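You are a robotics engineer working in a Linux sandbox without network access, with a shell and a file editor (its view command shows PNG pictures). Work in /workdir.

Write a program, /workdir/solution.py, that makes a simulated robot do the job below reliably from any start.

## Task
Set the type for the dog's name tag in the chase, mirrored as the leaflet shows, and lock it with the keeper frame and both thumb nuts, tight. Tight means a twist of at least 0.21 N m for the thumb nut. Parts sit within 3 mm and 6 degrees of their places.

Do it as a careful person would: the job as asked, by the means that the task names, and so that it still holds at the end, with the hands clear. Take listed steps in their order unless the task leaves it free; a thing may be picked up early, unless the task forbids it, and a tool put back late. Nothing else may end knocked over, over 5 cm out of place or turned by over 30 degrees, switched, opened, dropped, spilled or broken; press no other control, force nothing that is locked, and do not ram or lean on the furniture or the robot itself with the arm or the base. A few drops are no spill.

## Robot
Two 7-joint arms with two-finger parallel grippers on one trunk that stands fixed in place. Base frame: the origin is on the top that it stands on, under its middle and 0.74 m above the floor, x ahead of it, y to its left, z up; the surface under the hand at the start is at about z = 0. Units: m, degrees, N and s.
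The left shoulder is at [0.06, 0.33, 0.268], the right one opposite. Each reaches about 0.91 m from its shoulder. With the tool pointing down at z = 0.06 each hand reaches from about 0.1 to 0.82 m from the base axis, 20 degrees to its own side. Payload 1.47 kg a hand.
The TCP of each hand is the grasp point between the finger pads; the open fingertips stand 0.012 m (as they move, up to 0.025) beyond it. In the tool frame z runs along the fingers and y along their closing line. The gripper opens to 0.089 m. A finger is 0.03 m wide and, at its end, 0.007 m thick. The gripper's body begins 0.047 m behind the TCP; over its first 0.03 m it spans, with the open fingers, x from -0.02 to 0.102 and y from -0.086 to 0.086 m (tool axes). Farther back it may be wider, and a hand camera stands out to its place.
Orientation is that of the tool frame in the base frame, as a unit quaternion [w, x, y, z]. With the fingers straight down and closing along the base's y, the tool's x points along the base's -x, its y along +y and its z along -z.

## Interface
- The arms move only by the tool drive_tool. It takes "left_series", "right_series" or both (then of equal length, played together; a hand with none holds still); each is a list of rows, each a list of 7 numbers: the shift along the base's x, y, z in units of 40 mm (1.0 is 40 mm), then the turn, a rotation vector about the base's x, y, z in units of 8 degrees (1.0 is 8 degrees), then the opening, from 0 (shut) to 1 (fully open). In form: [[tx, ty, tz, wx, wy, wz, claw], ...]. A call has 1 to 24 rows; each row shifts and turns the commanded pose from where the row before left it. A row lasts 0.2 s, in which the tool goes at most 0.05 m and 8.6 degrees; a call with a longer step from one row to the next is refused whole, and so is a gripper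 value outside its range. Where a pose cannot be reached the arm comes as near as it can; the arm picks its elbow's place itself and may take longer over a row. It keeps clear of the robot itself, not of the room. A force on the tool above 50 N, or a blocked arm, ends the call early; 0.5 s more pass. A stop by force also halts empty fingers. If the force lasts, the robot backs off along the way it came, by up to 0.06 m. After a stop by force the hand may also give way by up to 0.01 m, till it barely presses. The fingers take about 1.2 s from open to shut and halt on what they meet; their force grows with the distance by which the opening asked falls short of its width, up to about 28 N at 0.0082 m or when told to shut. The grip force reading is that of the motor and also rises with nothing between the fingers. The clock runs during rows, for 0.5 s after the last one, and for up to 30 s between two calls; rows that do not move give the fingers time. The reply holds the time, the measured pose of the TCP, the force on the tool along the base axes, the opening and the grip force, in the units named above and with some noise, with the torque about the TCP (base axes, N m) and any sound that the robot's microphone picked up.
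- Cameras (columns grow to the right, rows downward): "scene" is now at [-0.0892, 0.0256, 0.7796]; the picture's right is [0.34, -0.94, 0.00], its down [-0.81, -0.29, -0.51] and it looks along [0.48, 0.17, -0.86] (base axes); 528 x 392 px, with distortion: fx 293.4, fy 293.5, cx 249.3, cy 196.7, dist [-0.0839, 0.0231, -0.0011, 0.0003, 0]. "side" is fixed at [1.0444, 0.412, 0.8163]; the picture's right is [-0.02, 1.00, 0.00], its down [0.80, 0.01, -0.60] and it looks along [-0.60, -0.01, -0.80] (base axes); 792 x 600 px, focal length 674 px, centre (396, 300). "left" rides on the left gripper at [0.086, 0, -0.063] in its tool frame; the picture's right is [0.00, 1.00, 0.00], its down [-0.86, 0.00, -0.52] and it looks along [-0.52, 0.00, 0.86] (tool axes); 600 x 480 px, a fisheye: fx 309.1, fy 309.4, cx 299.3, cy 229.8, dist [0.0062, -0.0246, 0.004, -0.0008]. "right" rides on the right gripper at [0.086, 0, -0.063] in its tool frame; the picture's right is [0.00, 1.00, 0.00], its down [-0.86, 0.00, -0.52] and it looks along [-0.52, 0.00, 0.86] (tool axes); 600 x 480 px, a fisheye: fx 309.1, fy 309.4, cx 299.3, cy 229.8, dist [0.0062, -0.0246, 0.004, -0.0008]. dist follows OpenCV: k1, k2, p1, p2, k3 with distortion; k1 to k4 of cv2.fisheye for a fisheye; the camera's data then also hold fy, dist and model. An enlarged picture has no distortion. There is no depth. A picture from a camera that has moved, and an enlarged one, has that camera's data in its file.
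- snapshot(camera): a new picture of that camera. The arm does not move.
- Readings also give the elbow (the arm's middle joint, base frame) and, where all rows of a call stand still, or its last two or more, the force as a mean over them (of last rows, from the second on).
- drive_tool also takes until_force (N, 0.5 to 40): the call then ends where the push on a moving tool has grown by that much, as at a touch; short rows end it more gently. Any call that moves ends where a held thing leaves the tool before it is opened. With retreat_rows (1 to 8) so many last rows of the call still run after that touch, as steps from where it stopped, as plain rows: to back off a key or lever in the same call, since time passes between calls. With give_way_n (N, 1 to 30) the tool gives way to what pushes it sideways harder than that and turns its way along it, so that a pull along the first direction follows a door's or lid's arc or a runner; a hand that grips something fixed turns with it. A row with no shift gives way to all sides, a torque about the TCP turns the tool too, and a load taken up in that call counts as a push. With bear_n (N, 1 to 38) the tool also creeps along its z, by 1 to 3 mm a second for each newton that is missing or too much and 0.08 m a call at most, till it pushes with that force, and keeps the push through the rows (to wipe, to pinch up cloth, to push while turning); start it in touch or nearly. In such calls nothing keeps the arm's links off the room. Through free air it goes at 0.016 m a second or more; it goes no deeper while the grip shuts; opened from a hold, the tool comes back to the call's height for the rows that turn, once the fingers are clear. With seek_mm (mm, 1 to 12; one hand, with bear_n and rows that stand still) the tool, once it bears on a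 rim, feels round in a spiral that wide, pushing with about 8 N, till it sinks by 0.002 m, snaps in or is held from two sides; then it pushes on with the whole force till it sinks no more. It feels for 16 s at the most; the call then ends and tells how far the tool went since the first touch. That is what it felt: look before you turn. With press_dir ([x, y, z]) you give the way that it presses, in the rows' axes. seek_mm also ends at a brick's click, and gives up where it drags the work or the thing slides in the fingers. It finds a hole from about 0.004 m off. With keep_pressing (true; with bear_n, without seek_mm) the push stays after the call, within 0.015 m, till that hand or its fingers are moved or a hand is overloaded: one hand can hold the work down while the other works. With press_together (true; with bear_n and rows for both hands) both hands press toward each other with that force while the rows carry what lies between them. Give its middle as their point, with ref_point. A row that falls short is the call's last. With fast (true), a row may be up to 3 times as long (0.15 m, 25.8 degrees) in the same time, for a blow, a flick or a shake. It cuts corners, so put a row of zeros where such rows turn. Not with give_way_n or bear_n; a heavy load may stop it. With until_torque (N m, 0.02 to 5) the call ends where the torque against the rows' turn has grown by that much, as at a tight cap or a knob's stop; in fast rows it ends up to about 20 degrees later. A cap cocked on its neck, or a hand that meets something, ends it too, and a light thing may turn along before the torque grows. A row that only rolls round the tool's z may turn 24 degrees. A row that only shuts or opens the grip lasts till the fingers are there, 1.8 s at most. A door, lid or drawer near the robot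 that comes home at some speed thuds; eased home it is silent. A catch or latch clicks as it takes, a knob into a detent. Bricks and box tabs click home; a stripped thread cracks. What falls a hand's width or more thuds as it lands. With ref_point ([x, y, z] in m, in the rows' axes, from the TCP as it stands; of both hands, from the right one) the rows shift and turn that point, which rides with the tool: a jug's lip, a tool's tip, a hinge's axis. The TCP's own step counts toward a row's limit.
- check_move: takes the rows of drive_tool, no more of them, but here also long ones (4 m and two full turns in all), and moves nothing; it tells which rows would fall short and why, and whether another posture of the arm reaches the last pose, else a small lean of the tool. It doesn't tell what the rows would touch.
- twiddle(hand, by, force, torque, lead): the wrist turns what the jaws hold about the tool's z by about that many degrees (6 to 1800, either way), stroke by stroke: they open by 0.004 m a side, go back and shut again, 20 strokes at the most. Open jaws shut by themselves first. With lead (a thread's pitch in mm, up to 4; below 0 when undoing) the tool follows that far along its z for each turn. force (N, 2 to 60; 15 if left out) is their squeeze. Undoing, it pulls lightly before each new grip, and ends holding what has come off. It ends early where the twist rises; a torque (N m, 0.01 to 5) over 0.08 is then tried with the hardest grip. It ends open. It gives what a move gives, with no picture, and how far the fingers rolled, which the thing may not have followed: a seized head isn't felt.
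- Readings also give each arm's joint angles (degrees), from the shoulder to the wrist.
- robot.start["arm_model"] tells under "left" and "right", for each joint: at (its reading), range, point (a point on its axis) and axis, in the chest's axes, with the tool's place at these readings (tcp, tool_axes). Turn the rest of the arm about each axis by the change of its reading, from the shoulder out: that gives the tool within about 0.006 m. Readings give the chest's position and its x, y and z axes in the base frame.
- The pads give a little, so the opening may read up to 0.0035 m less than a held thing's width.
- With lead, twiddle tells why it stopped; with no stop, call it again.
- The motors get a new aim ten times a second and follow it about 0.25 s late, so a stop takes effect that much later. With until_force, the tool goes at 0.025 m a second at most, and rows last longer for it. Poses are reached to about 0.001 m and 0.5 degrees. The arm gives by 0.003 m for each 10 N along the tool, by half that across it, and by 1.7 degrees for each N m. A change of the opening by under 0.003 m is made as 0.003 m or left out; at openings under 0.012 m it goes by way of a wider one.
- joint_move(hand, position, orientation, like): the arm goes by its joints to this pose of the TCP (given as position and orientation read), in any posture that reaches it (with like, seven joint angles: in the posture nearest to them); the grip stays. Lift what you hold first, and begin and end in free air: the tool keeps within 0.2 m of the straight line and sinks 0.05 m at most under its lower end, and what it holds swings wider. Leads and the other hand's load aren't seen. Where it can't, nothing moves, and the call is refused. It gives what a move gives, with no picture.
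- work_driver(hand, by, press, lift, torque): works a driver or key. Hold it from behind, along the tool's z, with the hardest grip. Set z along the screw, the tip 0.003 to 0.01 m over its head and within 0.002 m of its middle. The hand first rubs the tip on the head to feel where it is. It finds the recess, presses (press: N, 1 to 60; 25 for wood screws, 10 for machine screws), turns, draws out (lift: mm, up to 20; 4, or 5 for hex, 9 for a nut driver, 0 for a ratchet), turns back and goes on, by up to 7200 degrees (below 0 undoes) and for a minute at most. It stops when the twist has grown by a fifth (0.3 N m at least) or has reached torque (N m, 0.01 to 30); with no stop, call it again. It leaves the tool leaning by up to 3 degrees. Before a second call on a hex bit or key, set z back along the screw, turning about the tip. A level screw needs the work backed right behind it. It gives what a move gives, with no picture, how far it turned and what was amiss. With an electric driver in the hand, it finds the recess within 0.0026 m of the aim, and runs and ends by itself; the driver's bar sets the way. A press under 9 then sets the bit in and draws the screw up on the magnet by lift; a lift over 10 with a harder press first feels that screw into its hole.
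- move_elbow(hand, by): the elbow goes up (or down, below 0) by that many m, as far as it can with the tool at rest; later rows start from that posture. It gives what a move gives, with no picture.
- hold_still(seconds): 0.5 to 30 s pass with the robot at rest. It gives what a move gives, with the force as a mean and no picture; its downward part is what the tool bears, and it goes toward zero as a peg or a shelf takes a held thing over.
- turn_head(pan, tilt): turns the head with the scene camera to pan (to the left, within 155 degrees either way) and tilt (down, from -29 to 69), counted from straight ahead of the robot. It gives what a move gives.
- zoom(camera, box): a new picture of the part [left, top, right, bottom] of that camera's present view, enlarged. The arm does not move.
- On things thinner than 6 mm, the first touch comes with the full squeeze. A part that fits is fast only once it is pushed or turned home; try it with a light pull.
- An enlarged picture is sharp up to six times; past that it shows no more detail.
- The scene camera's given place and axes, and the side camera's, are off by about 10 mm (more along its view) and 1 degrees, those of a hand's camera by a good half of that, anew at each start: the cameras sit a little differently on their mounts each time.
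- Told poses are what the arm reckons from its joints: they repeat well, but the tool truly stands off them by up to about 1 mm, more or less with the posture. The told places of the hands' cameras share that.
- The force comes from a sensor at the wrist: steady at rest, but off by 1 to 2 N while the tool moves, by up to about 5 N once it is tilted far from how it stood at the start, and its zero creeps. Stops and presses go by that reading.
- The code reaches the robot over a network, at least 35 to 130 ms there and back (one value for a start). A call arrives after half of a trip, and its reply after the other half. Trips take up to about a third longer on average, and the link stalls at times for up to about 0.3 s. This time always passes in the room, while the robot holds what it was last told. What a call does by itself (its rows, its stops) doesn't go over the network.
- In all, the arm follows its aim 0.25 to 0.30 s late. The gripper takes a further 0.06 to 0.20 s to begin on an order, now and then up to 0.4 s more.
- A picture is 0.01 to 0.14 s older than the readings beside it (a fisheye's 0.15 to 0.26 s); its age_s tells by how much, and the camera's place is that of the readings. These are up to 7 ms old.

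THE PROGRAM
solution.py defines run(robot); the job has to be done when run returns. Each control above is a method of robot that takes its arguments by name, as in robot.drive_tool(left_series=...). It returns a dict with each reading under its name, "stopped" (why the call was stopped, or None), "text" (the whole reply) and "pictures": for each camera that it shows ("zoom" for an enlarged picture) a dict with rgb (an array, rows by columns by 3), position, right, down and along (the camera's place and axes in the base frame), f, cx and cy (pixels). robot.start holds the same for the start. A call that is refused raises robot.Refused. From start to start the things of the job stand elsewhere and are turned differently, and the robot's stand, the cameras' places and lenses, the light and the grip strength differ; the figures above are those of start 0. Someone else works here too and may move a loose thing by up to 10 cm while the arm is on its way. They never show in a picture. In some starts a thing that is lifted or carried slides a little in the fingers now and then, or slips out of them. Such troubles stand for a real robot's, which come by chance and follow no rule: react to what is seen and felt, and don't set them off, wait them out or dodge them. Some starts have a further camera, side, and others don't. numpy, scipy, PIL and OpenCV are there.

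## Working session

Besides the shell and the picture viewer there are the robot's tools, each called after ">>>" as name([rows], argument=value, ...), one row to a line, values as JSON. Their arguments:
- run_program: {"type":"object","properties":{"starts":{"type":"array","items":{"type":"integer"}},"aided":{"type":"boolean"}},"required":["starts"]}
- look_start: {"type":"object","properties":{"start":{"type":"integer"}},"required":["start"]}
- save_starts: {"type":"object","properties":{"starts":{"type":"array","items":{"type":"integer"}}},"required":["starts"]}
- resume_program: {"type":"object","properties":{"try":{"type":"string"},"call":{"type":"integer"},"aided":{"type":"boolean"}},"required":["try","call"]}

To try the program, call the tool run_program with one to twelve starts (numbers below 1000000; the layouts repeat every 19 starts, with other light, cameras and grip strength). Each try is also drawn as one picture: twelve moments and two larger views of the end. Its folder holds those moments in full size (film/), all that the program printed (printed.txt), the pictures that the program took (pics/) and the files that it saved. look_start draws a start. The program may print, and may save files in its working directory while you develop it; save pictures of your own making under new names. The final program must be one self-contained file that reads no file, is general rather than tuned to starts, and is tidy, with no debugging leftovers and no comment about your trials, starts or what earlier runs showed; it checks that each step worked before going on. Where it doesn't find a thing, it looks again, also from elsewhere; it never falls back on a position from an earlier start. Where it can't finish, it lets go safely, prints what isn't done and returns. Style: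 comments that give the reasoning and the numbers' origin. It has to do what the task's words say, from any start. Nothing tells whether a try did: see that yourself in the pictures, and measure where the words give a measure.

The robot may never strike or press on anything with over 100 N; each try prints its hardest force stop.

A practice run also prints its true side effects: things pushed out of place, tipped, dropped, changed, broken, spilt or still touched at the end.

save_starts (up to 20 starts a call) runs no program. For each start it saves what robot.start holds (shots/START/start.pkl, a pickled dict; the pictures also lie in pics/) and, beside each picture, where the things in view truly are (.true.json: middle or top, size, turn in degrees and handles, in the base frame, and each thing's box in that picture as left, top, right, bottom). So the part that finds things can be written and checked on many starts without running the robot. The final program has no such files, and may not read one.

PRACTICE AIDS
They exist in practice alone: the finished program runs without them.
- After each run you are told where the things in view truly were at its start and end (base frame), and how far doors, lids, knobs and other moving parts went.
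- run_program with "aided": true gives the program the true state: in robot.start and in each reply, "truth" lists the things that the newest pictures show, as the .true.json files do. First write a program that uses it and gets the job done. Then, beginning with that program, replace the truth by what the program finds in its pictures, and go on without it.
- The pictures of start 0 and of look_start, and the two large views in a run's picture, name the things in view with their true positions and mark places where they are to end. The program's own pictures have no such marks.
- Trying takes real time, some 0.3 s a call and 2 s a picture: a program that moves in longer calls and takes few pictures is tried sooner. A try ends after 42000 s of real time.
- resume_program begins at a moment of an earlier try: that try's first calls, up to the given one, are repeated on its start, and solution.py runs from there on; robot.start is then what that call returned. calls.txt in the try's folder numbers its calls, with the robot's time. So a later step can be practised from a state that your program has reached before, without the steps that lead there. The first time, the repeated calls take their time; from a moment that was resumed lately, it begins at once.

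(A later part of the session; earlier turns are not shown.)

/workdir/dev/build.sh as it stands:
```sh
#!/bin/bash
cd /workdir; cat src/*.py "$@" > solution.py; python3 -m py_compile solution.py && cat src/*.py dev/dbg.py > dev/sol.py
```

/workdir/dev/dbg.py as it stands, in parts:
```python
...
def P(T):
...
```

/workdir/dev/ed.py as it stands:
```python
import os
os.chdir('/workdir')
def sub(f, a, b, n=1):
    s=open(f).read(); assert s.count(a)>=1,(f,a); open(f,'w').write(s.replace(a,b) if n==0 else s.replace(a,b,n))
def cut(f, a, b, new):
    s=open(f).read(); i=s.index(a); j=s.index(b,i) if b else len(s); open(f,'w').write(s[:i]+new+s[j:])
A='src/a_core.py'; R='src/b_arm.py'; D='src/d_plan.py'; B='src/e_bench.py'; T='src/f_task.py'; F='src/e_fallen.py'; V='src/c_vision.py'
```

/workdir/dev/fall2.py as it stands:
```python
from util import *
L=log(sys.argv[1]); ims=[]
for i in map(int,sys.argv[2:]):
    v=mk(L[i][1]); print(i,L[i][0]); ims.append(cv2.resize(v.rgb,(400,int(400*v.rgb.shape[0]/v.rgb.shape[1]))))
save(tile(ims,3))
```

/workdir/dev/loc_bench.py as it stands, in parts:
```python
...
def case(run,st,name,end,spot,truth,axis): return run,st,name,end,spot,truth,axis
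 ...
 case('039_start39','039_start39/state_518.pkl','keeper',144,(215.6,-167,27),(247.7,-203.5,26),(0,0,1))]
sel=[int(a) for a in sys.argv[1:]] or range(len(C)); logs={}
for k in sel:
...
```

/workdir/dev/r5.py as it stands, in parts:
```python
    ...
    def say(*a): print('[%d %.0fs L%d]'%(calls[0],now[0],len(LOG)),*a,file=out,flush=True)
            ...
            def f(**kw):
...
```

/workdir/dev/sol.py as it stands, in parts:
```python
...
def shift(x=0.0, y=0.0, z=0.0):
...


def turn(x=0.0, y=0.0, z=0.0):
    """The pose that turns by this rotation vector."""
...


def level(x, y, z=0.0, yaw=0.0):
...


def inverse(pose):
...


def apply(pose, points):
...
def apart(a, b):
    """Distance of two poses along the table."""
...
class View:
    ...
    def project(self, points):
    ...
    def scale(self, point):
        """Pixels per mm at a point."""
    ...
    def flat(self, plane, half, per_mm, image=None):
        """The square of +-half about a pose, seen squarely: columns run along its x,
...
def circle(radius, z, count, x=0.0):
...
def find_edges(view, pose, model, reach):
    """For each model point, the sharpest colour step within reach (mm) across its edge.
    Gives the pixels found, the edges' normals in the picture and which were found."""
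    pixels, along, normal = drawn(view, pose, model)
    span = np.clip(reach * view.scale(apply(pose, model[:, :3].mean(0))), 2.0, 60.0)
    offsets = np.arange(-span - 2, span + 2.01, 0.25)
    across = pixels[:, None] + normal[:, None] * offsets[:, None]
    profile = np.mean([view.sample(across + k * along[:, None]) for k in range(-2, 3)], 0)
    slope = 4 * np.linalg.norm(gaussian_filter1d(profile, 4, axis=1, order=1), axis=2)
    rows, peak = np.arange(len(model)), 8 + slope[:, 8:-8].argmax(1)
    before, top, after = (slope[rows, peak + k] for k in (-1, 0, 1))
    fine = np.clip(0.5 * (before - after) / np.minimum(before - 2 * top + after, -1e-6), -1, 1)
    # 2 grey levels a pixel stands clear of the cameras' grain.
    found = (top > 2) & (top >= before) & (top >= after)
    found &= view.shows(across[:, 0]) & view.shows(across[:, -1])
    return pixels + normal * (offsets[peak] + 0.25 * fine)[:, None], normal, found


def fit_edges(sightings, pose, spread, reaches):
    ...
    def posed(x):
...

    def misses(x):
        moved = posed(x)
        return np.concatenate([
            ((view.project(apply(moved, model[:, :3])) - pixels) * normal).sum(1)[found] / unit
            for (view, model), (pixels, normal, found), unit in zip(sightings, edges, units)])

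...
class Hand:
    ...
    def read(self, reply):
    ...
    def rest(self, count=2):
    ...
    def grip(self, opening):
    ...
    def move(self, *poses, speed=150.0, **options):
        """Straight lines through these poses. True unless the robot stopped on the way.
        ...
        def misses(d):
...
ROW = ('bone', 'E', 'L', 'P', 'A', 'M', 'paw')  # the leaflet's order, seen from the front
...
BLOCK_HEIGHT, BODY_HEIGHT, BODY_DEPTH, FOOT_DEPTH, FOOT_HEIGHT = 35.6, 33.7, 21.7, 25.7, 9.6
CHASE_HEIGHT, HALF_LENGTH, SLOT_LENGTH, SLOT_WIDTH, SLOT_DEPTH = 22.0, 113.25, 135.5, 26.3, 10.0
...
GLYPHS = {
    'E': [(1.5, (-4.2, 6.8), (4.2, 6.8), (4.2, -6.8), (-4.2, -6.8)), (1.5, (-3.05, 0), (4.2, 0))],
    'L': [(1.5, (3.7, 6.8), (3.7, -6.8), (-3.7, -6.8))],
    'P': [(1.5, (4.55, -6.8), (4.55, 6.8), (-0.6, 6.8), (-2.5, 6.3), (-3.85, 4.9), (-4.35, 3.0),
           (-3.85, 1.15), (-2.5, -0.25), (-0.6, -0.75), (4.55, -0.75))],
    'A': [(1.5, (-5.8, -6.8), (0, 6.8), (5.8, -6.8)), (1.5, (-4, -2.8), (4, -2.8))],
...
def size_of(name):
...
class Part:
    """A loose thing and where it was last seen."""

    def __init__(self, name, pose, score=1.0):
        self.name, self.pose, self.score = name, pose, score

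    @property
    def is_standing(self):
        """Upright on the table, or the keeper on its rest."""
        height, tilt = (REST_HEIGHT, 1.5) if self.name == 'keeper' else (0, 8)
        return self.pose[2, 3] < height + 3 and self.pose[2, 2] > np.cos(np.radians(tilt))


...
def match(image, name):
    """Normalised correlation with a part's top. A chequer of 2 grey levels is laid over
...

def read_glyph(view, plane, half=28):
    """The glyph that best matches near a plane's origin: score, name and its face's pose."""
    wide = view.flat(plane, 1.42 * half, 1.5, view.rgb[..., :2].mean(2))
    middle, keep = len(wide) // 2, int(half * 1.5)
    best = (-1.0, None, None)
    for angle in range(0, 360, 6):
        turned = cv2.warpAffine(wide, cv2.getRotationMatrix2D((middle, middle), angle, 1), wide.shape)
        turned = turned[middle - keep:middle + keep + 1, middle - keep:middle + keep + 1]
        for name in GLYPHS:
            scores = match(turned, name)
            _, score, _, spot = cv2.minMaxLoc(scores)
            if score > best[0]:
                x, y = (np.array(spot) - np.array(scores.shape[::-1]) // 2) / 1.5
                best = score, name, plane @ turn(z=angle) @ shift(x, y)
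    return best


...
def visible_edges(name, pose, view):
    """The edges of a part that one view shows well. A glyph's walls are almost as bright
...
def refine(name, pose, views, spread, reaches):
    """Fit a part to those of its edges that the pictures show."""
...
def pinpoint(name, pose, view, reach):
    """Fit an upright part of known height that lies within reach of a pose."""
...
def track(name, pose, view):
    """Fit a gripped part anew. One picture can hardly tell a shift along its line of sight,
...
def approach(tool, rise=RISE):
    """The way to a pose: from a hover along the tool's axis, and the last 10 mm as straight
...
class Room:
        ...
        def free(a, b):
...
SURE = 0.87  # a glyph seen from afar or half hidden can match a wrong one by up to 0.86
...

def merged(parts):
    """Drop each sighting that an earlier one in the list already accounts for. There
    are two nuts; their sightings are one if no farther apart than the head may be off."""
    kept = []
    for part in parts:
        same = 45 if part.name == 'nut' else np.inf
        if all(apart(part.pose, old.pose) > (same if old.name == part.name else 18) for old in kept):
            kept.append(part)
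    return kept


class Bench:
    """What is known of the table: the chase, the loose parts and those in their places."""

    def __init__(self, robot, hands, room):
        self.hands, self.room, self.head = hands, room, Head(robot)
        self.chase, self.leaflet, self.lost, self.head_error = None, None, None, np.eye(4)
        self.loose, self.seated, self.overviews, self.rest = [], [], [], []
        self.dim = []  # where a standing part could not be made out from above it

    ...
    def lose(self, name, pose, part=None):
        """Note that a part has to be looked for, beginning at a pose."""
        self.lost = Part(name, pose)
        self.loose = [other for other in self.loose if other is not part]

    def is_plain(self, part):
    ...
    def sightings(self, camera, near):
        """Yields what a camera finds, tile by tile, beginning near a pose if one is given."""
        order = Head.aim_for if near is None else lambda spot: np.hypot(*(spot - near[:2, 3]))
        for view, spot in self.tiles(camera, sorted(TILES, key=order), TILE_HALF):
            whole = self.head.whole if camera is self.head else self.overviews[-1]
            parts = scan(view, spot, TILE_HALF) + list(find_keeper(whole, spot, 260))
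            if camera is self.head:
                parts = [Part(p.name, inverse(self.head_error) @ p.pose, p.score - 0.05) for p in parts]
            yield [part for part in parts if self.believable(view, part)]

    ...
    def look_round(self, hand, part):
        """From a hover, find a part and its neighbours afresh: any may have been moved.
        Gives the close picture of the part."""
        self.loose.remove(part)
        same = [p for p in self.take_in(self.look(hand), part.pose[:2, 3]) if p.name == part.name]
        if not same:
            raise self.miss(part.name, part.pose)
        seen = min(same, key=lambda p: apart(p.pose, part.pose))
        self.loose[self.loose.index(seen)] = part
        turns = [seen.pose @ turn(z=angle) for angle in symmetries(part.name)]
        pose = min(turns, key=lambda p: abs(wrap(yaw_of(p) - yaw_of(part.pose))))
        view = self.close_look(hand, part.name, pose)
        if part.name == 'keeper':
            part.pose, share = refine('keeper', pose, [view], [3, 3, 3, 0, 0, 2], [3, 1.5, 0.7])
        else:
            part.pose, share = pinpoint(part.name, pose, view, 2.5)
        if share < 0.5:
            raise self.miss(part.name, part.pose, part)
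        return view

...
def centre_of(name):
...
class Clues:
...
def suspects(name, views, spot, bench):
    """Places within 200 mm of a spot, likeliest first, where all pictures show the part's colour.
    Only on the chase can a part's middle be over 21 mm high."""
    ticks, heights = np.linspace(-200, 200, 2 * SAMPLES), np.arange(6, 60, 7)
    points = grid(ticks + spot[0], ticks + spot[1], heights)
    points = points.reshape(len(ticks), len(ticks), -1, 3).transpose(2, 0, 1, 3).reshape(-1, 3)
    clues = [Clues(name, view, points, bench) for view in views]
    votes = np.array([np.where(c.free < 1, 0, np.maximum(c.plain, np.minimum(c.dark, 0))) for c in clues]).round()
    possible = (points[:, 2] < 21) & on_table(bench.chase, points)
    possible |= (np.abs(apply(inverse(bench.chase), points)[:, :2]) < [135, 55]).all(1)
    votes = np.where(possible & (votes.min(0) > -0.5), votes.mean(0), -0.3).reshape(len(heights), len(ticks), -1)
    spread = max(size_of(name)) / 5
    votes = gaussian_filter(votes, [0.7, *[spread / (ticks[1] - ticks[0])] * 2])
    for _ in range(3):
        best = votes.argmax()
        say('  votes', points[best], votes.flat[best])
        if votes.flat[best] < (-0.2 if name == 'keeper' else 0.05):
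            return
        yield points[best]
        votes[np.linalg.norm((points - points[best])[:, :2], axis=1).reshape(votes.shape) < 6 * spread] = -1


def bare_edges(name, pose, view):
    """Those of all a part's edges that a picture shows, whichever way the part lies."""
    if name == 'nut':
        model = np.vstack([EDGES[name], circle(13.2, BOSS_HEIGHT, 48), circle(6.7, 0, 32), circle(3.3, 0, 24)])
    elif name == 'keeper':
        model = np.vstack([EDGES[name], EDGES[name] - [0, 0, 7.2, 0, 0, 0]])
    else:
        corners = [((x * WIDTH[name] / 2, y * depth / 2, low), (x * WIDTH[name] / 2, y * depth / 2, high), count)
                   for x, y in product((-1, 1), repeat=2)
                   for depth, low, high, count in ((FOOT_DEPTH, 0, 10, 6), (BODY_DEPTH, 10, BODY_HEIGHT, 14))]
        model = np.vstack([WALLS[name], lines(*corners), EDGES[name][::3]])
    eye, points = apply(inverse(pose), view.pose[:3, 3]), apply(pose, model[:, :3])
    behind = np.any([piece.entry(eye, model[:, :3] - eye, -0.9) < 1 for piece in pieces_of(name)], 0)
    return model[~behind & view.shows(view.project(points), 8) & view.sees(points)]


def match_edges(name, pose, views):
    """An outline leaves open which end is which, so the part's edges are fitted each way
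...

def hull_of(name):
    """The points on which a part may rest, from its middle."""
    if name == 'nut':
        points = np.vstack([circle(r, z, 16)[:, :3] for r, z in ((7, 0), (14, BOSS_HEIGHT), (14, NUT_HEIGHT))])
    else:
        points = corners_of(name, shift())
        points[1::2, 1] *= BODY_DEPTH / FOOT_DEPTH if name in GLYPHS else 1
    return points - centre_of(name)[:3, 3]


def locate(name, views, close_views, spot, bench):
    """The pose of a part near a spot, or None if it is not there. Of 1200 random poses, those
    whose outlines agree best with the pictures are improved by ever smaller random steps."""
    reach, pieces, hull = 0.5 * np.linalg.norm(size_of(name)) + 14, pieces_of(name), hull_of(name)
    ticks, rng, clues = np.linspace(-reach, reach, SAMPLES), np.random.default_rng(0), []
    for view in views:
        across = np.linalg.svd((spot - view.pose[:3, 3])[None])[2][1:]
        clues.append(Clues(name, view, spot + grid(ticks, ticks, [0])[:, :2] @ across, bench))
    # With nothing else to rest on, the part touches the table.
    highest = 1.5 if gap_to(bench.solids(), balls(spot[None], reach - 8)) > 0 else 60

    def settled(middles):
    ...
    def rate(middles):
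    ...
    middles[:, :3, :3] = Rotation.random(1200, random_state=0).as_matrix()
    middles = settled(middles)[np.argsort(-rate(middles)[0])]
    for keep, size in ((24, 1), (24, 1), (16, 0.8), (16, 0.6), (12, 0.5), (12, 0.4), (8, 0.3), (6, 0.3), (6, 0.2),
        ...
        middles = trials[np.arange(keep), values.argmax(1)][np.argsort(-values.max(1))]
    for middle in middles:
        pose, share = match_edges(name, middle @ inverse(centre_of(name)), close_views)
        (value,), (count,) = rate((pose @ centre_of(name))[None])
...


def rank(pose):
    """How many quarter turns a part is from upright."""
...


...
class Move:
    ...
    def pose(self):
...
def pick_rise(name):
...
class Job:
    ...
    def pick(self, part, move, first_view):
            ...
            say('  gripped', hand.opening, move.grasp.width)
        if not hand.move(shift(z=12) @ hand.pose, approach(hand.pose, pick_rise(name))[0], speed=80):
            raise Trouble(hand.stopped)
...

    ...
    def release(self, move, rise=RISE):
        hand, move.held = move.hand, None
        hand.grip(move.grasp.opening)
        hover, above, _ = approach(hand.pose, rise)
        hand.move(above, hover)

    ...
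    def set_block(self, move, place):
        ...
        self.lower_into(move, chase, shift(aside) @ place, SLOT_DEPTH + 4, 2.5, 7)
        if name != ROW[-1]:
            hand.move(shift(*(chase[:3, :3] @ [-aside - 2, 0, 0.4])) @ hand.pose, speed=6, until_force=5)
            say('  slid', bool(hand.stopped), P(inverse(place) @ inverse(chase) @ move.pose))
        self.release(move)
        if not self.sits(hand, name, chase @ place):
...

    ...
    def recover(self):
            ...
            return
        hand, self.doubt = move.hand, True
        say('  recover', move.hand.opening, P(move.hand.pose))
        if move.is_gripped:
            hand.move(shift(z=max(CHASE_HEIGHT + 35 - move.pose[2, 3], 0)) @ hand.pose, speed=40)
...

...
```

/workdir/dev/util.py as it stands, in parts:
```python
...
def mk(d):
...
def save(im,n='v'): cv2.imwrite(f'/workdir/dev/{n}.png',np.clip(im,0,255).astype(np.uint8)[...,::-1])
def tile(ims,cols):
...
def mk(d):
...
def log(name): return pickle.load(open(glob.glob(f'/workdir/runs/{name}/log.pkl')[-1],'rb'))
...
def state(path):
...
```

View /workdir/dev/v.png

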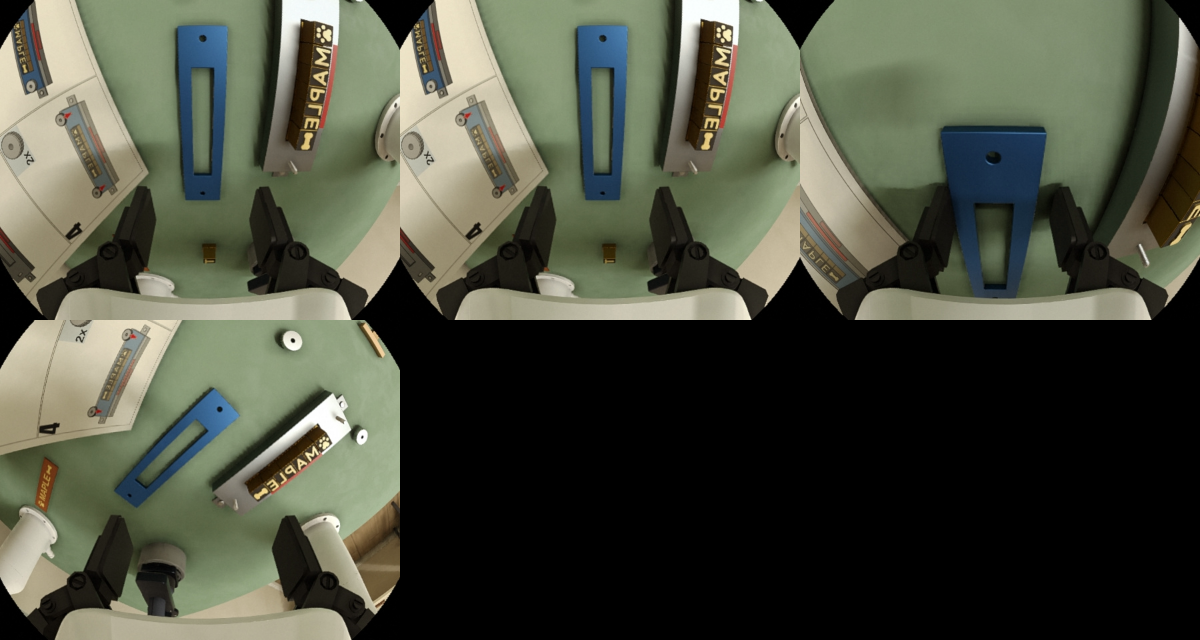

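```bash
cd /workdir && rm -rf src_bak4 && cp -r src src_bak4 && cd dev && cat > e1.py <<'EOF'
from ed import *
# 1 touching nuts
sub(V,'''    """A loose thing and where it was last seen."""

    def __init__(self, name, pose, score=1.0):
        self.name, self.pose, self.score = name, pose, score
''','''    """A loose thing, where it was last seen, how sure that is and by how much it may be off."""

    def __init__(self, name, pose, score=1.0, error=18):
        self.name, self.pose, self.score, self.error = name, pose, score, error
''')
cut(B,'def merged(parts):','class Bench:','''def merged(parts):
    """Drop each sighting that an earlier one in the list already accounts for, being on
    the same spot or of the same part. There are two nuts, and they may lie side by side."""
    def same(a, b):
        if a.name == b.name:
            return a.name != 'nut' or apart(a.pose, b.pose) < max(a.error, b.error)
        return apart(a.pose, b.pose) < 18

    kept = []
    for part in parts:
        if not any(same(part, old) for old in kept):
            kept.append(part)
    return kept


''')
sub(B,"Part(p.name, inverse(self.head_error) @ p.pose, p.score - 0.05) for p in parts]","Part(p.name, inverse(self.head_error) @ p.pose, p.score - 0.05, 45) for p in parts]")
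sub(B,'''        """Note that a part has to be looked for, beginning at a pose."""
        self.lost = Part(name, pose)
        self.loose = [other for other in self.loose if other is not part]
''','''        """Note that a part has to be looked for, beginning at a pose, unless it has been
        seen elsewhere meanwhile."""
        self.loose = [other for other in self.loose if other is not part]
        if sum(other.name == name for other in self.loose + self.seated) <= (name == 'nut'):
            self.lost = Part(name, pose)
''')
sub(B,'''        self.loose[self.loose.index(seen)] = part
''','''        self.loose[self.loose.index(seen)], part.error = part, seen.error
''')
# 2 recover
sub(T,'''        hand, move.held = move.hand, None
        hand.grip(move.grasp.opening)
        hover''','''        hand, move.held = move.hand, None
        if hand.opening > 6:  # empty fingers stay shut, lest they catch on what has dropped
            hand.grip(move.grasp.opening)
        hover''')
sub(T,'''        hand, self.doubt = move.hand, True
''','''        hand, self.doubt = move.hand, True
        hand.rest(6)  # fingers that have lost their load take 1.2 s to shut
''')
# 3 keeper lift
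sub(T,"approach(hand.pose, pick_rise(name))[0], speed=80)","approach(hand.pose)[0], speed=80)")
EOF
python3 e1.py; cat > sus.py <<'EOF'
from util import *
import sol
C=[('042_start48','state_361.pkl',96,(549.4,-362.3),(478.9,-248.6)),('042_start48','state_397.pkl',112,(470,-240),(478.9,-248.6)),('042_start48','state_448.pkl',125,(257,-270),(261.6,-380)),('042_start48','state_518.pkl',149,(244.6,-47.2),(371.9,-135.8)),('042_start43','state_381.pkl',97,(284.7,-83),(244,-35))]
for run,st,i,spot,tr in C:
    L=log(run); b=state(run+'/'+st).bench; b.loose=[p for p in b.loose if p.name!='keeper']
    V=[mk(L[k][1]) for k in range(i,i+3)]
    print([ (p[:2]-tr).round() for p in sol.suspects('keeper',V,np.array(spot),b)])
EOF
./build.sh dev/dbg.py dev/r5.py; cat dbg.py; python3 sus.py
```

```text
# ---- development helpers (never in the final file)
import pickle, time
np.set_printoptions(suppress=True, precision=2, linewidth=200)
LOG = []
def keep(n, v, extra=None):
    d = {k: x for k, x in v.__dict__.items() if k not in ('masks', 'screens')}
    d['rgb'] = cv2.imencode('.jpg', v.rgb.astype(np.uint8), [cv2.IMWRITE_JPEG_QUALITY, 96, cv2.IMWRITE_JPEG_SAMPLING_FACTOR, cv2.IMWRITE_JPEG_SAMPLING_FACTOR_444])[1]
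    d['planes'] = [s.planes for s in v.screens]
    LOG.append((n, d, extra))
def dump():
    pickle.dump(LOG, open('log.pkl', 'wb'))
def P(T):
    return '(%.1f %.1f %.1f %.1f)' % (*T[:3, 3], yaw_of(T))
def say(*a): print(*a)
def snap(job): pass
  votes [ 509.4 -162.3    6. ] 0.07731470572203343
  votes [ 353.61 -385.46    6.  ] -0.2630223587291138
[array([30., 86.])]
  votes [ 451.05 -301.05    6.  ] 0.05005991562058087
  votes [670. -40.   6.] -0.007372977783454398
  votes [270.   -94.74   6.  ] -0.2380668294494125
[array([-28., -52.]), array([191., 209.])]
  votes [ 204.37 -352.11    6.  ] 0.014559021323351889
  votes [280.16 -91.05   6.  ] -0.22605070106909048
[array([-57.,  28.])]
  votes [ 444.6 -247.2    6. ] 0.21961241052051753
  votes [444.6 152.8  13. ] -0.03261974097369247
  votes [255.13 -49.31   6.  ] -0.19327547997555297
[array([  73., -111.]), array([ 73., 289.]), array([-117.,   86.])]
  votes [282.59 -72.47   6.  ] 0.024820832282832658
  votes [484.7 117.    6. ] -0.0001387757500512703
  votes [ 84.7 117.    6. ] -0.23741412251849284
[array([ 39., -37.]), array([241., 152.])]
```

```bash
cd /workdir/dev && cat > e2.py <<'EOF'
from ed import *
cut(F,"    votes = np.where(possible & (votes.min(0) > -0.5)","def bare_edges",'''    # Table seen round a place speaks against it, but not for the keeper, which is mostly window.
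    against, least, spread = (0, 0.02, 65) if name == 'keeper' else (-0.3, 0.05, max(size_of(name)) / 5)
    votes = np.where(possible & (votes.min(0) > -0.5), votes.mean(0), against).reshape(len(heights), len(ticks), -1)
    votes = gaussian_filter(votes, [0.7, *[spread / (ticks[1] - ticks[0])] * 2], mode=['reflect', 'constant', 'constant'])
    for _ in range(3):
        best = votes.argmax()
        say('  votes', points[best], votes.flat[best])
        if votes.flat[best] < least:
            return
        yield points[best]
        votes[np.linalg.norm((points - points[best])[:, :2], axis=1).reshape(votes.shape) < 6 * spread] = -1


''')
cut(F,"    for middle in middles:\n        pose, share = match_edges","def rank",'''    fits = []
    for middle in middles:
        pose, share = match_edges(name, middle @ inverse(centre_of(name)), close_views)
        (value,), (count,) = rate((pose @ centre_of(name))[None])
        say('  suspect', spot, middle[:3, 3], middle[:3, 2], (pose @ centre_of(name))[:3, 3], pose[:3, 2], round(value), round(value / max(count, 200), 2), round(share, 2))
        # Right poses score 0.6 to 0.95 by the outline; by the edges about 0.5 or more, the keeper's 0.9.
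        if value > 0.45 * max(count, 200) and share > (0.65 if name == 'keeper' else 0.4):
            fits.append((share + value / max(count, 200), pose))
    return max(fits, key=lambda fit: fit[0])[1] if fits else None


''')
EOF
python3 e2.py; ./build.sh dev/dbg.py dev/r5.py; python3 sus.py; python3 - <<'EOF'
import re
s=open('/workdir/dev/loc_bench.py').read()
s=s.replace("sel=[int","""C+=[case('042_start48','042_start48/state_361.pkl','keeper',105,(509.3,-162.2,6),(478.9,-248.6,6.8),(-.18,.09,.98)),
 case('042_start48','042_start48/state_361.pkl','keeper',105,(480,-240,6),(478.9,-248.6,6.8),(-.18,.09,.98)),
 case('042_start48','042_start48/state_518.pkl','keeper',158,(380,-140,6),(371.9,-135.8,8.9),(.2,.16,-.97)),
 case('042_start46','042_start46/state_285.pkl','L',67,(310,-188.9,20),(304.5,-188.5,29.8),(0,0,1))]
sel=[int""")
open('/workdir/dev/loc_bench.py','w').write(s)
EOF
python3 loc_bench.py 16 17 18 19 20 2>&1 | cut -c1-200
```

```text
  votes [ 471.51 -267.56    6.  ] 0.14720611951725038
  votes [ 728.35 -562.3    13.  ] 1.7449872664968519e-09
[array([ -7., -19.])]
  votes [ 476.32 -254.74    6.  ] 0.15708695783957624
  votes [ 270. -440.    6.] -1.0
[array([-3., -6.])]
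  votes [ 263.32 -377.37    6.  ] 0.16197291838220826
  votes [  57. -470.    6.] -1.0
[array([2., 3.])]
  votes [ 351.97 -112.46    6.  ] 0.14099935651587492
  votes [ 65.65 152.8    6.  ] 2.6919740045615344e-07
[array([-20.,  23.])]
  votes [253.12 -43.     6.  ] 0.15806149000785566
  votes [  84.7 -283.     6. ] -1.0
[array([ 9., -8.])]
  ways [0.91 0.91]
  suspect [ 215.6 -167.    27. ] [ 247.44 -203.53   25.45] [ 0.13  0.11 -0.99] [ 247.71 -203.5    25.88] [-0. -0. -1.] 475 0.83 0.91
  ways [0.91 0.91]
  suspect [ 215.6 -167.    27. ] [ 248.14 -202.59   27.14] [-0.13 -0.12  0.99] [ 247.72 -203.5    25.87] [0. 0. 1.] 475 0.83 0.91
  ways [0.91 0.91]
  suspect [ 215.6 -167.    27. ] [ 247.37 -203.76   26.69] [-0.05 -0.03  1.  ] [ 247.7  -203.49   25.88] [0. 0. 1.] 475 0.83 0.91
16 keeper (array([-0.  ,  0.01, -0.12]), 0) 7
  ways [0.44 0.45]
  suspect [ 509.3 -162.2    6. ] [ 469.91 -242.34   39.57] [-0.75  0.47  0.46] [ 469.26 -241.47   37.98] [ 0.73 -0.45 -0.52] 228 0.52 0.45
  ways [0.54 0.54]
  suspect [ 509.3 -162.2    6. ] [ 470.79 -244.59   26.71] [-0.84  0.41  0.36] [ 469.43 -242.06   29.63] [-0.84  0.41  0.34] 191 0.54 0.54
  ways [0.42 0.42]
  suspect [ 509.3 -162.2    6. ] [ 467.62 -239.99   47.64] [-0.63  0.53  0.57] [ 468.77 -240.01   46.24] [ 0.64 -0.52 -0.56] 215 0.45 0.42
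17 keeper none MISS 7
  ways [0.94 0.94]
  suspect [ 480. -240.    6.] [ 480.4  -248.41    6.55] [-0.11  0.05  0.99] [ 480.17 -249.22    8.33] [-0.21  0.11  0.97] 634 0.9 0.94
  ways [0.94 0.94]
  suspect [ 480. -240.    6.] [ 480.9  -247.68    7.16] [ 0.13 -0.06 -0.99] [ 480.17 -249.22    8.33] [ 0.21 -0.11 -0.97] 634 0.9 0.94
  ways [0.94 0.94]
  suspect [ 480. -240.    6.] [ 479.53 -249.01    8.46] [-0.07  0.03  1.  ] [ 480.17 -249.22    8.33] [-0.21  0.11  0.97] 634 0.9 0.94
18 keeper (array([ 1.27, -0.62,  1.53]), 2) 7
  ways [0.92 0.92]
  suspect [ 380. -140.    6.] [ 371.2 -134.4    9.6] [ 0.22  0.17 -0.96] [ 371.85 -135.8     8.87] [ 0.2   0.16 -0.97] 534 0.88 0.92
  ways [0.92 0.92]
  suspect [ 380. -140.    6.] [ 371.39 -134.31    8.75] [ 0.19  0.15 -0.97] [ 371.85 -135.8     8.87] [ 0.2   0.16 -0.97] 534 0.88 0.92
  ways [0.92 0.92]
  suspect [ 380. -140.    6.] [ 371.22 -133.92   10.19] [ 0.22  0.17 -0.96] [ 371.85 -135.8     8.87] [ 0.2   0.16 -0.97] 534 0.88 0.92
19 keeper (array([-0.05, -0.  , -0.03]), 0) 7
  ways [0.36 0.43 0.42 0.4  0.28 0.41 0.28 0.41]
  suspect [ 310.  -188.9   20. ] [ 304.72 -189.32   28.3 ] [-0.01  0.19  0.98] [ 305.63 -187.05   26.6 ] [-0.02  0.12  0.99] 155 0.46 0.43
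  ways [0.37 0.3  0.38 0.31 0.37 0.42 0.36 0.42]
  suspect [ 310.  -188.9   20. ] [ 304.77 -189.     27.97] [-0.    0.22  0.98] [ 301.91 -189.08   28.1 ] [-0.04 -0.24 -0.97] -3 -0.01 0.42
  ways [0.35 0.34 0.23 0.27 0.41 0.34 0.41 0.34]
  suspect [ 310.  -188.9   20. ] [ 305.11 -189.32   27.36] [0.05 0.23 0.97] [ 305.08 -189.88   24.41] [ 0.   -0.26 -0.97] 1 0.0 0.41
20 L (array([ 1.13,  1.45, -3.2 ]), 7) 16
```

```bash
cd /workdir/dev && sed -n 70,80p ../runs/042_start48/say.txt | cut -c1-160; grep -h "tracked" ../runs/042*/say.txt | awk '{print $NF}' | sort -n | head -30 | tr '\n' ' '; echo; grep -h "gripped" ../runs/042*/say.txt | awk '{print $NF}' | sort -n | head -12 | tr '\n' ' '; echo; grep -h "at grasp" ../runs/042*/say.txt | awk '{print $NF}' | sort -n | head -12 | tr '\n' ' '; echo;  grep -h " set " ../runs/042*/say.txt | awk '{print $NF}' | sort -n | head -12 | tr '\n' ' '; echo; grep -h "slid " ../runs/042*/say.txt | grep -v TROUBLE| awk '{print $5,$6}' | tr -d '(' | sort -k2 -n | tr '\n' ';'; python3 fall2.py 042_start48 62 63 64
```

```text
[258 255s L59]   in True (0.1 0.6 0.0 -0.1) [-2.2  -0.98  5.38]
[259 257s L59]   slid False (-0.4 0.6 0.6 -0.1)
[262 260s L60]   set A (-0.1 0.8 0.0 0.2) 1.0
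[262 260s L60] ADV 5  
[267 265s L62] M right [ 6.6  -0.   38.57  0.    0.   -1.   21.7 ] 38 True (343.7 -226.8 12.1 -45.0) [0. 0. 1.]
[269 269s L63]   at grasp (71.5 136.3 0.0 -33.2) (72.7 135.7 -2.4 -33.5) 0.88
[272 272s L64]   gripped 22.1 (0.4 0.1 -0.3 -0.0) 0.76
[276 279s L65]   tracked [0.   0.09 0.03 0.   0.   0.01] 0.53
[276 279s L65]   TROUBLE the M has slid far in the fingers
[276 279s L65] ADV 5  
[276 279s L65]   recover 22.1 (350.5 -233.0 113.2 135.0)
0.53 0.54 0.68 0.69 0.71 0.71 0.71 0.74 0.74 0.74 0.76 0.76 0.79 0.79 0.79 0.79 0.8 0.8 0.8 0.81 0.81 0.81 0.81 0.82 0.82 0.82 0.82 0.82 0.83 0.84 
0.62 0.64 0.76 0.76 0.78 0.79 0.8 0.8 0.81 0.83 0.83 0.83 
0.0 0.01 0.21 0.22 0.62 0.74 0.76 0.76 0.79 0.81 0.82 0.82 
0.66 0.68 0.73 0.73 0.74 0.74 0.76 0.76 0.77 0.77 0.78 0.78 
False -1.0;False -0.9;False -0.8;False -0.7;False -0.7;True -0.7;False -0.6;True -0.6;True -0.6;False -0.4;False -0.4;True -0.4;False -0.3;False -0.3;False -0.3;True -0.3;True -0.3;False -0.2;False -0.2;False -0.2;False -0.1;False -0.1;False -0.1;True -0.1;True -0.1;False -0.0;True -0.0;True -0.0;True 0.0;True 0.0;False 0.1;False 0.1;False 0.1;True 0.1;False 0.2;False 0.2;False 0.2;True 0.2;True 0.2;True 0.3;True 0.3;True 0.3;False 0.4;True 0.4;True 0.4;False 0.6;True 0.8;True 0.8;True 3.3;62 look/close_look/grip_exactly
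63 look/close_look/grip_exactly
64 look/close_look/check_hold
```

View /workdir/dev/v.png

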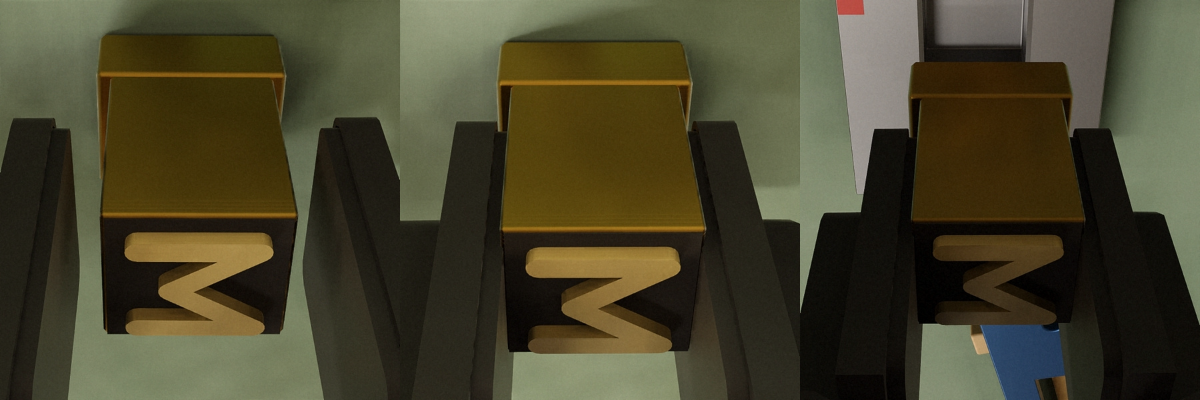

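```bash
cd /workdir/dev && cat > fl.py <<'EOF'
from util import *
import sol,re
src=open('sol.py').read()
def variant(f):
    g={}; exec(src.replace('(top > 2)',f),g); return g
VS={k:variant(k) for k in ('(top > 2)','(top > 1.3)','(top > np.clip(profile.mean((1,2)) / 40, 1, 2))')}
res={k:[] for k in VS}
for s in (48,41,43):
    L=log(f'042_start{s}'); txt=open(f'/workdir/runs/042_start{s}/say.txt').read().split('\n')
    for ln in txt:
        m=re.match(r'\[\d+ \d+s L(\d+)\]   set (\w+) \(',ln)
        m2=re.match(r'\[\d+ \d+s L(\d+)\] (\w+) (left|right) \[(.*?)\]',ln)
        if m2: name=m2.group(2)
        m3=re.match(r'\[\d+ \d+s L(\d+)\]   at grasp \(.*?\) \((.*?)\)',ln)
        if m3 and name!='keeper':
            i=int(m3.group(1))-1; pose=level(*map(float,m3.group(2).split())); held=inverse(L[i+1][2])@pose if i+1<len(L) else None
            for j in range(i+2,min(i+4,len(L))):
                if 'check_hold' in L[j][0]:
                    v=mk(L[j][1]); p=L[j][2]@held
                    for k,g in VS.items():
                        p1,sh=g['track'](name,g['refine'](name,p,[v],[1,1,0,0,0,2*(name!='nut')],[1.2,.8,.5])[0],v)
                        bad=[g['refine'](name,p1@d,[v],[0,.3,2,0,0,name!='nut'],[1.2,.8,.5])[1] for d in (shift(0,3),shift(0,-3),shift(0,0,-25),turn(z=20)@shift(4))]
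                        res[k].append([sh,*bad])
                    break
for k,r in res.items():
    r=np.array(r); print(k,'true',np.sort(r[:,0])[:5],np.median(r[:,0]),'false max',r[:,1:].max(0),'med',np.median(r[:,1:],0))
EOF
python3 fl.py
```

```text
(top > 2) true [0.36 0.53 0.61 0.73 0.76] 0.9514563106796117 false max [0.96 0.93 0.35 0.33] med [0.58 0.6  0.23 0.21]
(top > 1.3) true [0.4  0.53 0.61 0.73 0.76] 0.9493670886075949 false max [0.96 0.89 0.55 0.43] med [0.61 0.63 0.36 0.32]
(top > np.clip(profile.mean((1,2)) / 40, 1, 2)) true [0.37 0.53 0.61 0.73 0.76] 0.9493670886075949 false max [0.96 0.89 0.55 0.44] med [0.61 0.63 0.33 0.29]
```

```bash
cd /workdir/dev && cat > fl2.py <<'EOF'
from util import *
def show(name,v,p):
    m=visible_edges(name,p,v); px,n,f=find_edges(v,p,m,.5); q=v.project(apply(p,m[:,:3])); u=max(.6,.1*v.scale(p[:3,3]))
    ok=f&(np.abs(((q-px)*n).sum(1))/u<2.5); im=np.clip(v.rgb*2,0,255).copy()
    for a,b,o,g in zip(q,px,ok,f):
        cv2.circle(im,tuple(int(x) for x in a),2,(0,255,0) if o else (255,0,0) if g else (0,100,255),-1)
    print(ok.mean(),f.mean(),u); return im
L=log('042_start48'); pose=level(72.7,135.7,-2.4,-33.5); v=mk(L[63][1]); pose=refine('M',pose,[v],[1,1,0,0,0,2],[1.2,.8,.5])[0]; held=inverse(L[63][2])@pose
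a=show('M',v,pose); v=mk(L[64][1]); p,sh=track('M',L[64][2]@held,v); b=show('M',v,p)
save(tile([a,b],2))
EOF
python3 fl2.py
```

```text
0.625 1.0 1.0102804991166574
0.5288461538461539 1.0 0.8534609783584625
```

View /workdir/dev/v.png

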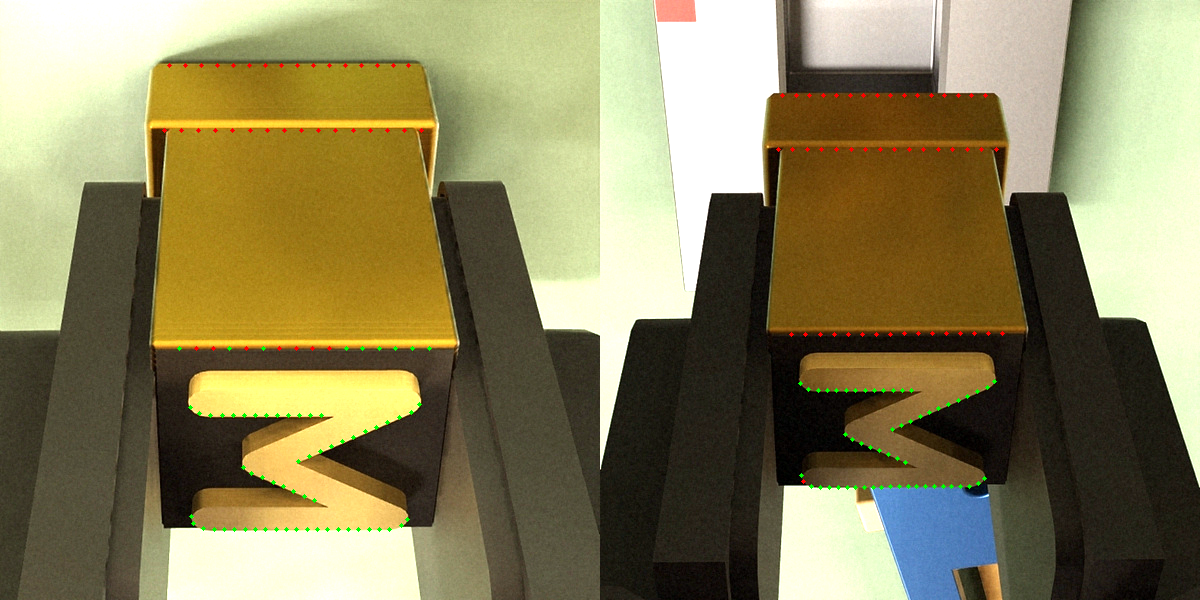

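```bash
cd /workdir/dev && cat > e3.py <<'EOF'
from ed import *
cut(A,"    def misses(x):\n        moved = posed(x)",None,'''    def misses(x, least=0.6, size=0.1):
        """In units of how good an edge is: about 0.6 pixels, or 0.1 mm where it is rounded."""
        moved = posed(x)
        return np.concatenate([
            ((view.project(apply(moved, model[:, :3])) - pixels) * normal).sum(1)[found] / max(least, size * scale)
            for (view, model), (pixels, normal, found), scale in zip(sightings, edges, scales)])

    scales = [view.scale(apply(pose, model[:, :3].mean(0))) for view, model in sightings]
    x = np.zeros(free.sum())
    for i, reach in enumerate(reaches):
        edges = [find_edges(view, posed(x), model, reach) for view, model in sightings]
        x = least_squares(lambda v: np.r_[misses(v), v], x, loss='cauchy' if i else 'soft_l1').x
    # A highlight on a rounded edge shifts it by up to 0.35 mm.
    return posed(x), (np.abs(misses(x, 1.5, 0.38)) < 1).sum() / sum(len(model) for _, model in sightings)
''')
sub(T,'''        if name != ROW[-1]:
            hand.move(shift(*(chase[:3, :3] @ [-aside - 2, 0, 0.4])) @ hand.pose, speed=6, until_force=5)
            say('  slid', bool(hand.stopped), P(inverse(place) @ inverse(chase) @ move.pose))
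''','''        for _ in range(3 * (name != ROW[-1])):  # its foot may stick on the way
            hand.move(shift(*(chase[:3, :3] @ [-aside - 2, 0, 0.4])) @ hand.pose, speed=6, until_force=5)
            say('  slid', bool(hand.stopped), P(inverse(place) @ inverse(chase) @ move.pose))
            aside = (inverse(chase @ place) @ move.pose)[0, 3]
            if aside < 1.3:
                break
''')
sub(V,'''def read_glyph(view, plane, half=28):
    """The glyph that best matches near a plane's origin: score, name and its face's pose."""''','''def read_glyph(view, plane, names=GLYPHS, half=28):
    """The glyph that best matches near a plane's origin: score, name and its face's pose."""''')
sub(V,"        for name in GLYPHS:\n            scores = match","        for name in names:\n            scores = match")
sub(F,'''def hull_of(name):''','''def on_its_foot(name, views, spot):
    """The pose of a block that stands near a spot, on the table, in the slot or on the chase,
    or None. Only at the right height do pictures from different sides agree on its place."""
    for base, view in product((0, CHASE_HEIGHT - SLOT_DEPTH, CHASE_HEIGHT), views):
        score, _, face = read_glyph(view, level(*spot[:2], base + BLOCK_HEIGHT), [name])
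        if score > SURE:
            pose = refine(name, face @ shift(z=-BLOCK_HEIGHT), views, [2, 2, 0, 0, 0, 3], [2, 1.2])[0]
            if min(pinpoint(name, pose, other, 1)[1] for other in views) > 0.65:
                return pose
    return None


def hull_of(name):''')
sub(F,'''    reach, pieces, hull = 0.5''','''    standing = on_its_foot(name, close_views, spot) if name in GLYPHS else None
    if standing is not None:
        return standing
    reach, pieces, hull = 0.5''')
EOF
python3 e3.py; ./build.sh dev/dbg.py dev/r5.py; sed -i "s/^VS=.*/VS={k:variant(k) for k in ('(top > 2)',)}/" fl.py; python3 fl.py; python3 loc_bench.py 15 20 | cut -c1-200; sed -n 50,54p ../runs/042_start41/say.txt | cut -c1-200
```

```text
(top > 2) true [0.41 0.76 0.88 0.93 0.94] 0.9905660377358491 false max [0.99 0.93 0.37 0.41] med [0.67 0.72 0.23 0.3 ]
15 A (array([-0.16, -0.66,  0.  ]), 0) 0
20 L (array([ 2.84, -2.52,  0.  ]), 0) 0
[216 183s L41]   at grasp (433.1 191.7 0.0 139.2) (432.9 191.7 0.3 139.2) 0.74
[219 185s L42]   gripped 22.1 (-0.1 0.1 -0.1 0.6) 0.79
[223 195s L43]   tracked [ 0.    0.02 -3.61  0.    0.   -4.37] 0.54
[223 195s L43]   TROUBLE the P has slid far in the fingers
[223 195s L43] ADV 3  
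```

```bash
cd /workdir/dev && cat > e4.py <<'EOF'
from ed import *
cut(F,"    for base, view in product((0, CHASE_HEIGHT - SLOT_DEPTH","def hull_of",'''    best = 0.65, None
    for base, view in product((0, CHASE_HEIGHT - SLOT_DEPTH, CHASE_HEIGHT), views):
        score, _, face = read_glyph(view, level(*spot[:2], base + BLOCK_HEIGHT), [name])
        if score > SURE:
            pose = refine(name, face @ shift(z=-BLOCK_HEIGHT), views, [2, 2, 0, 0, 0, 3], [2, 1.2])[0]
            share = min(refine(name, pose, [other], [1, 1, 0, 0, 0, 0], [1, 0.6])[1] for other in views)
            best = max(best, (share, pose), key=lambda option: option[0])
    say('  on its foot', round(best[0], 2), best[1] is not None and P(best[1]))
    return best[1]


''')
EOF
python3 e4.py; ./build.sh dev/dbg.py dev/r5.py; python3 loc_bench.py 15 20 | cut -c1-200; cat cfg.json
```

```text
  on its foot 0.96 (193.8 31.2 0.0 -21.3)
15 A (array([-0.16, -0.66,  0.  ]), 0) 0
  on its foot 0.99 (307.3 -191.0 12.0 -44.3)
20 L (array([ 2.84, -2.52,  0.  ]), 0) 1
{}
```

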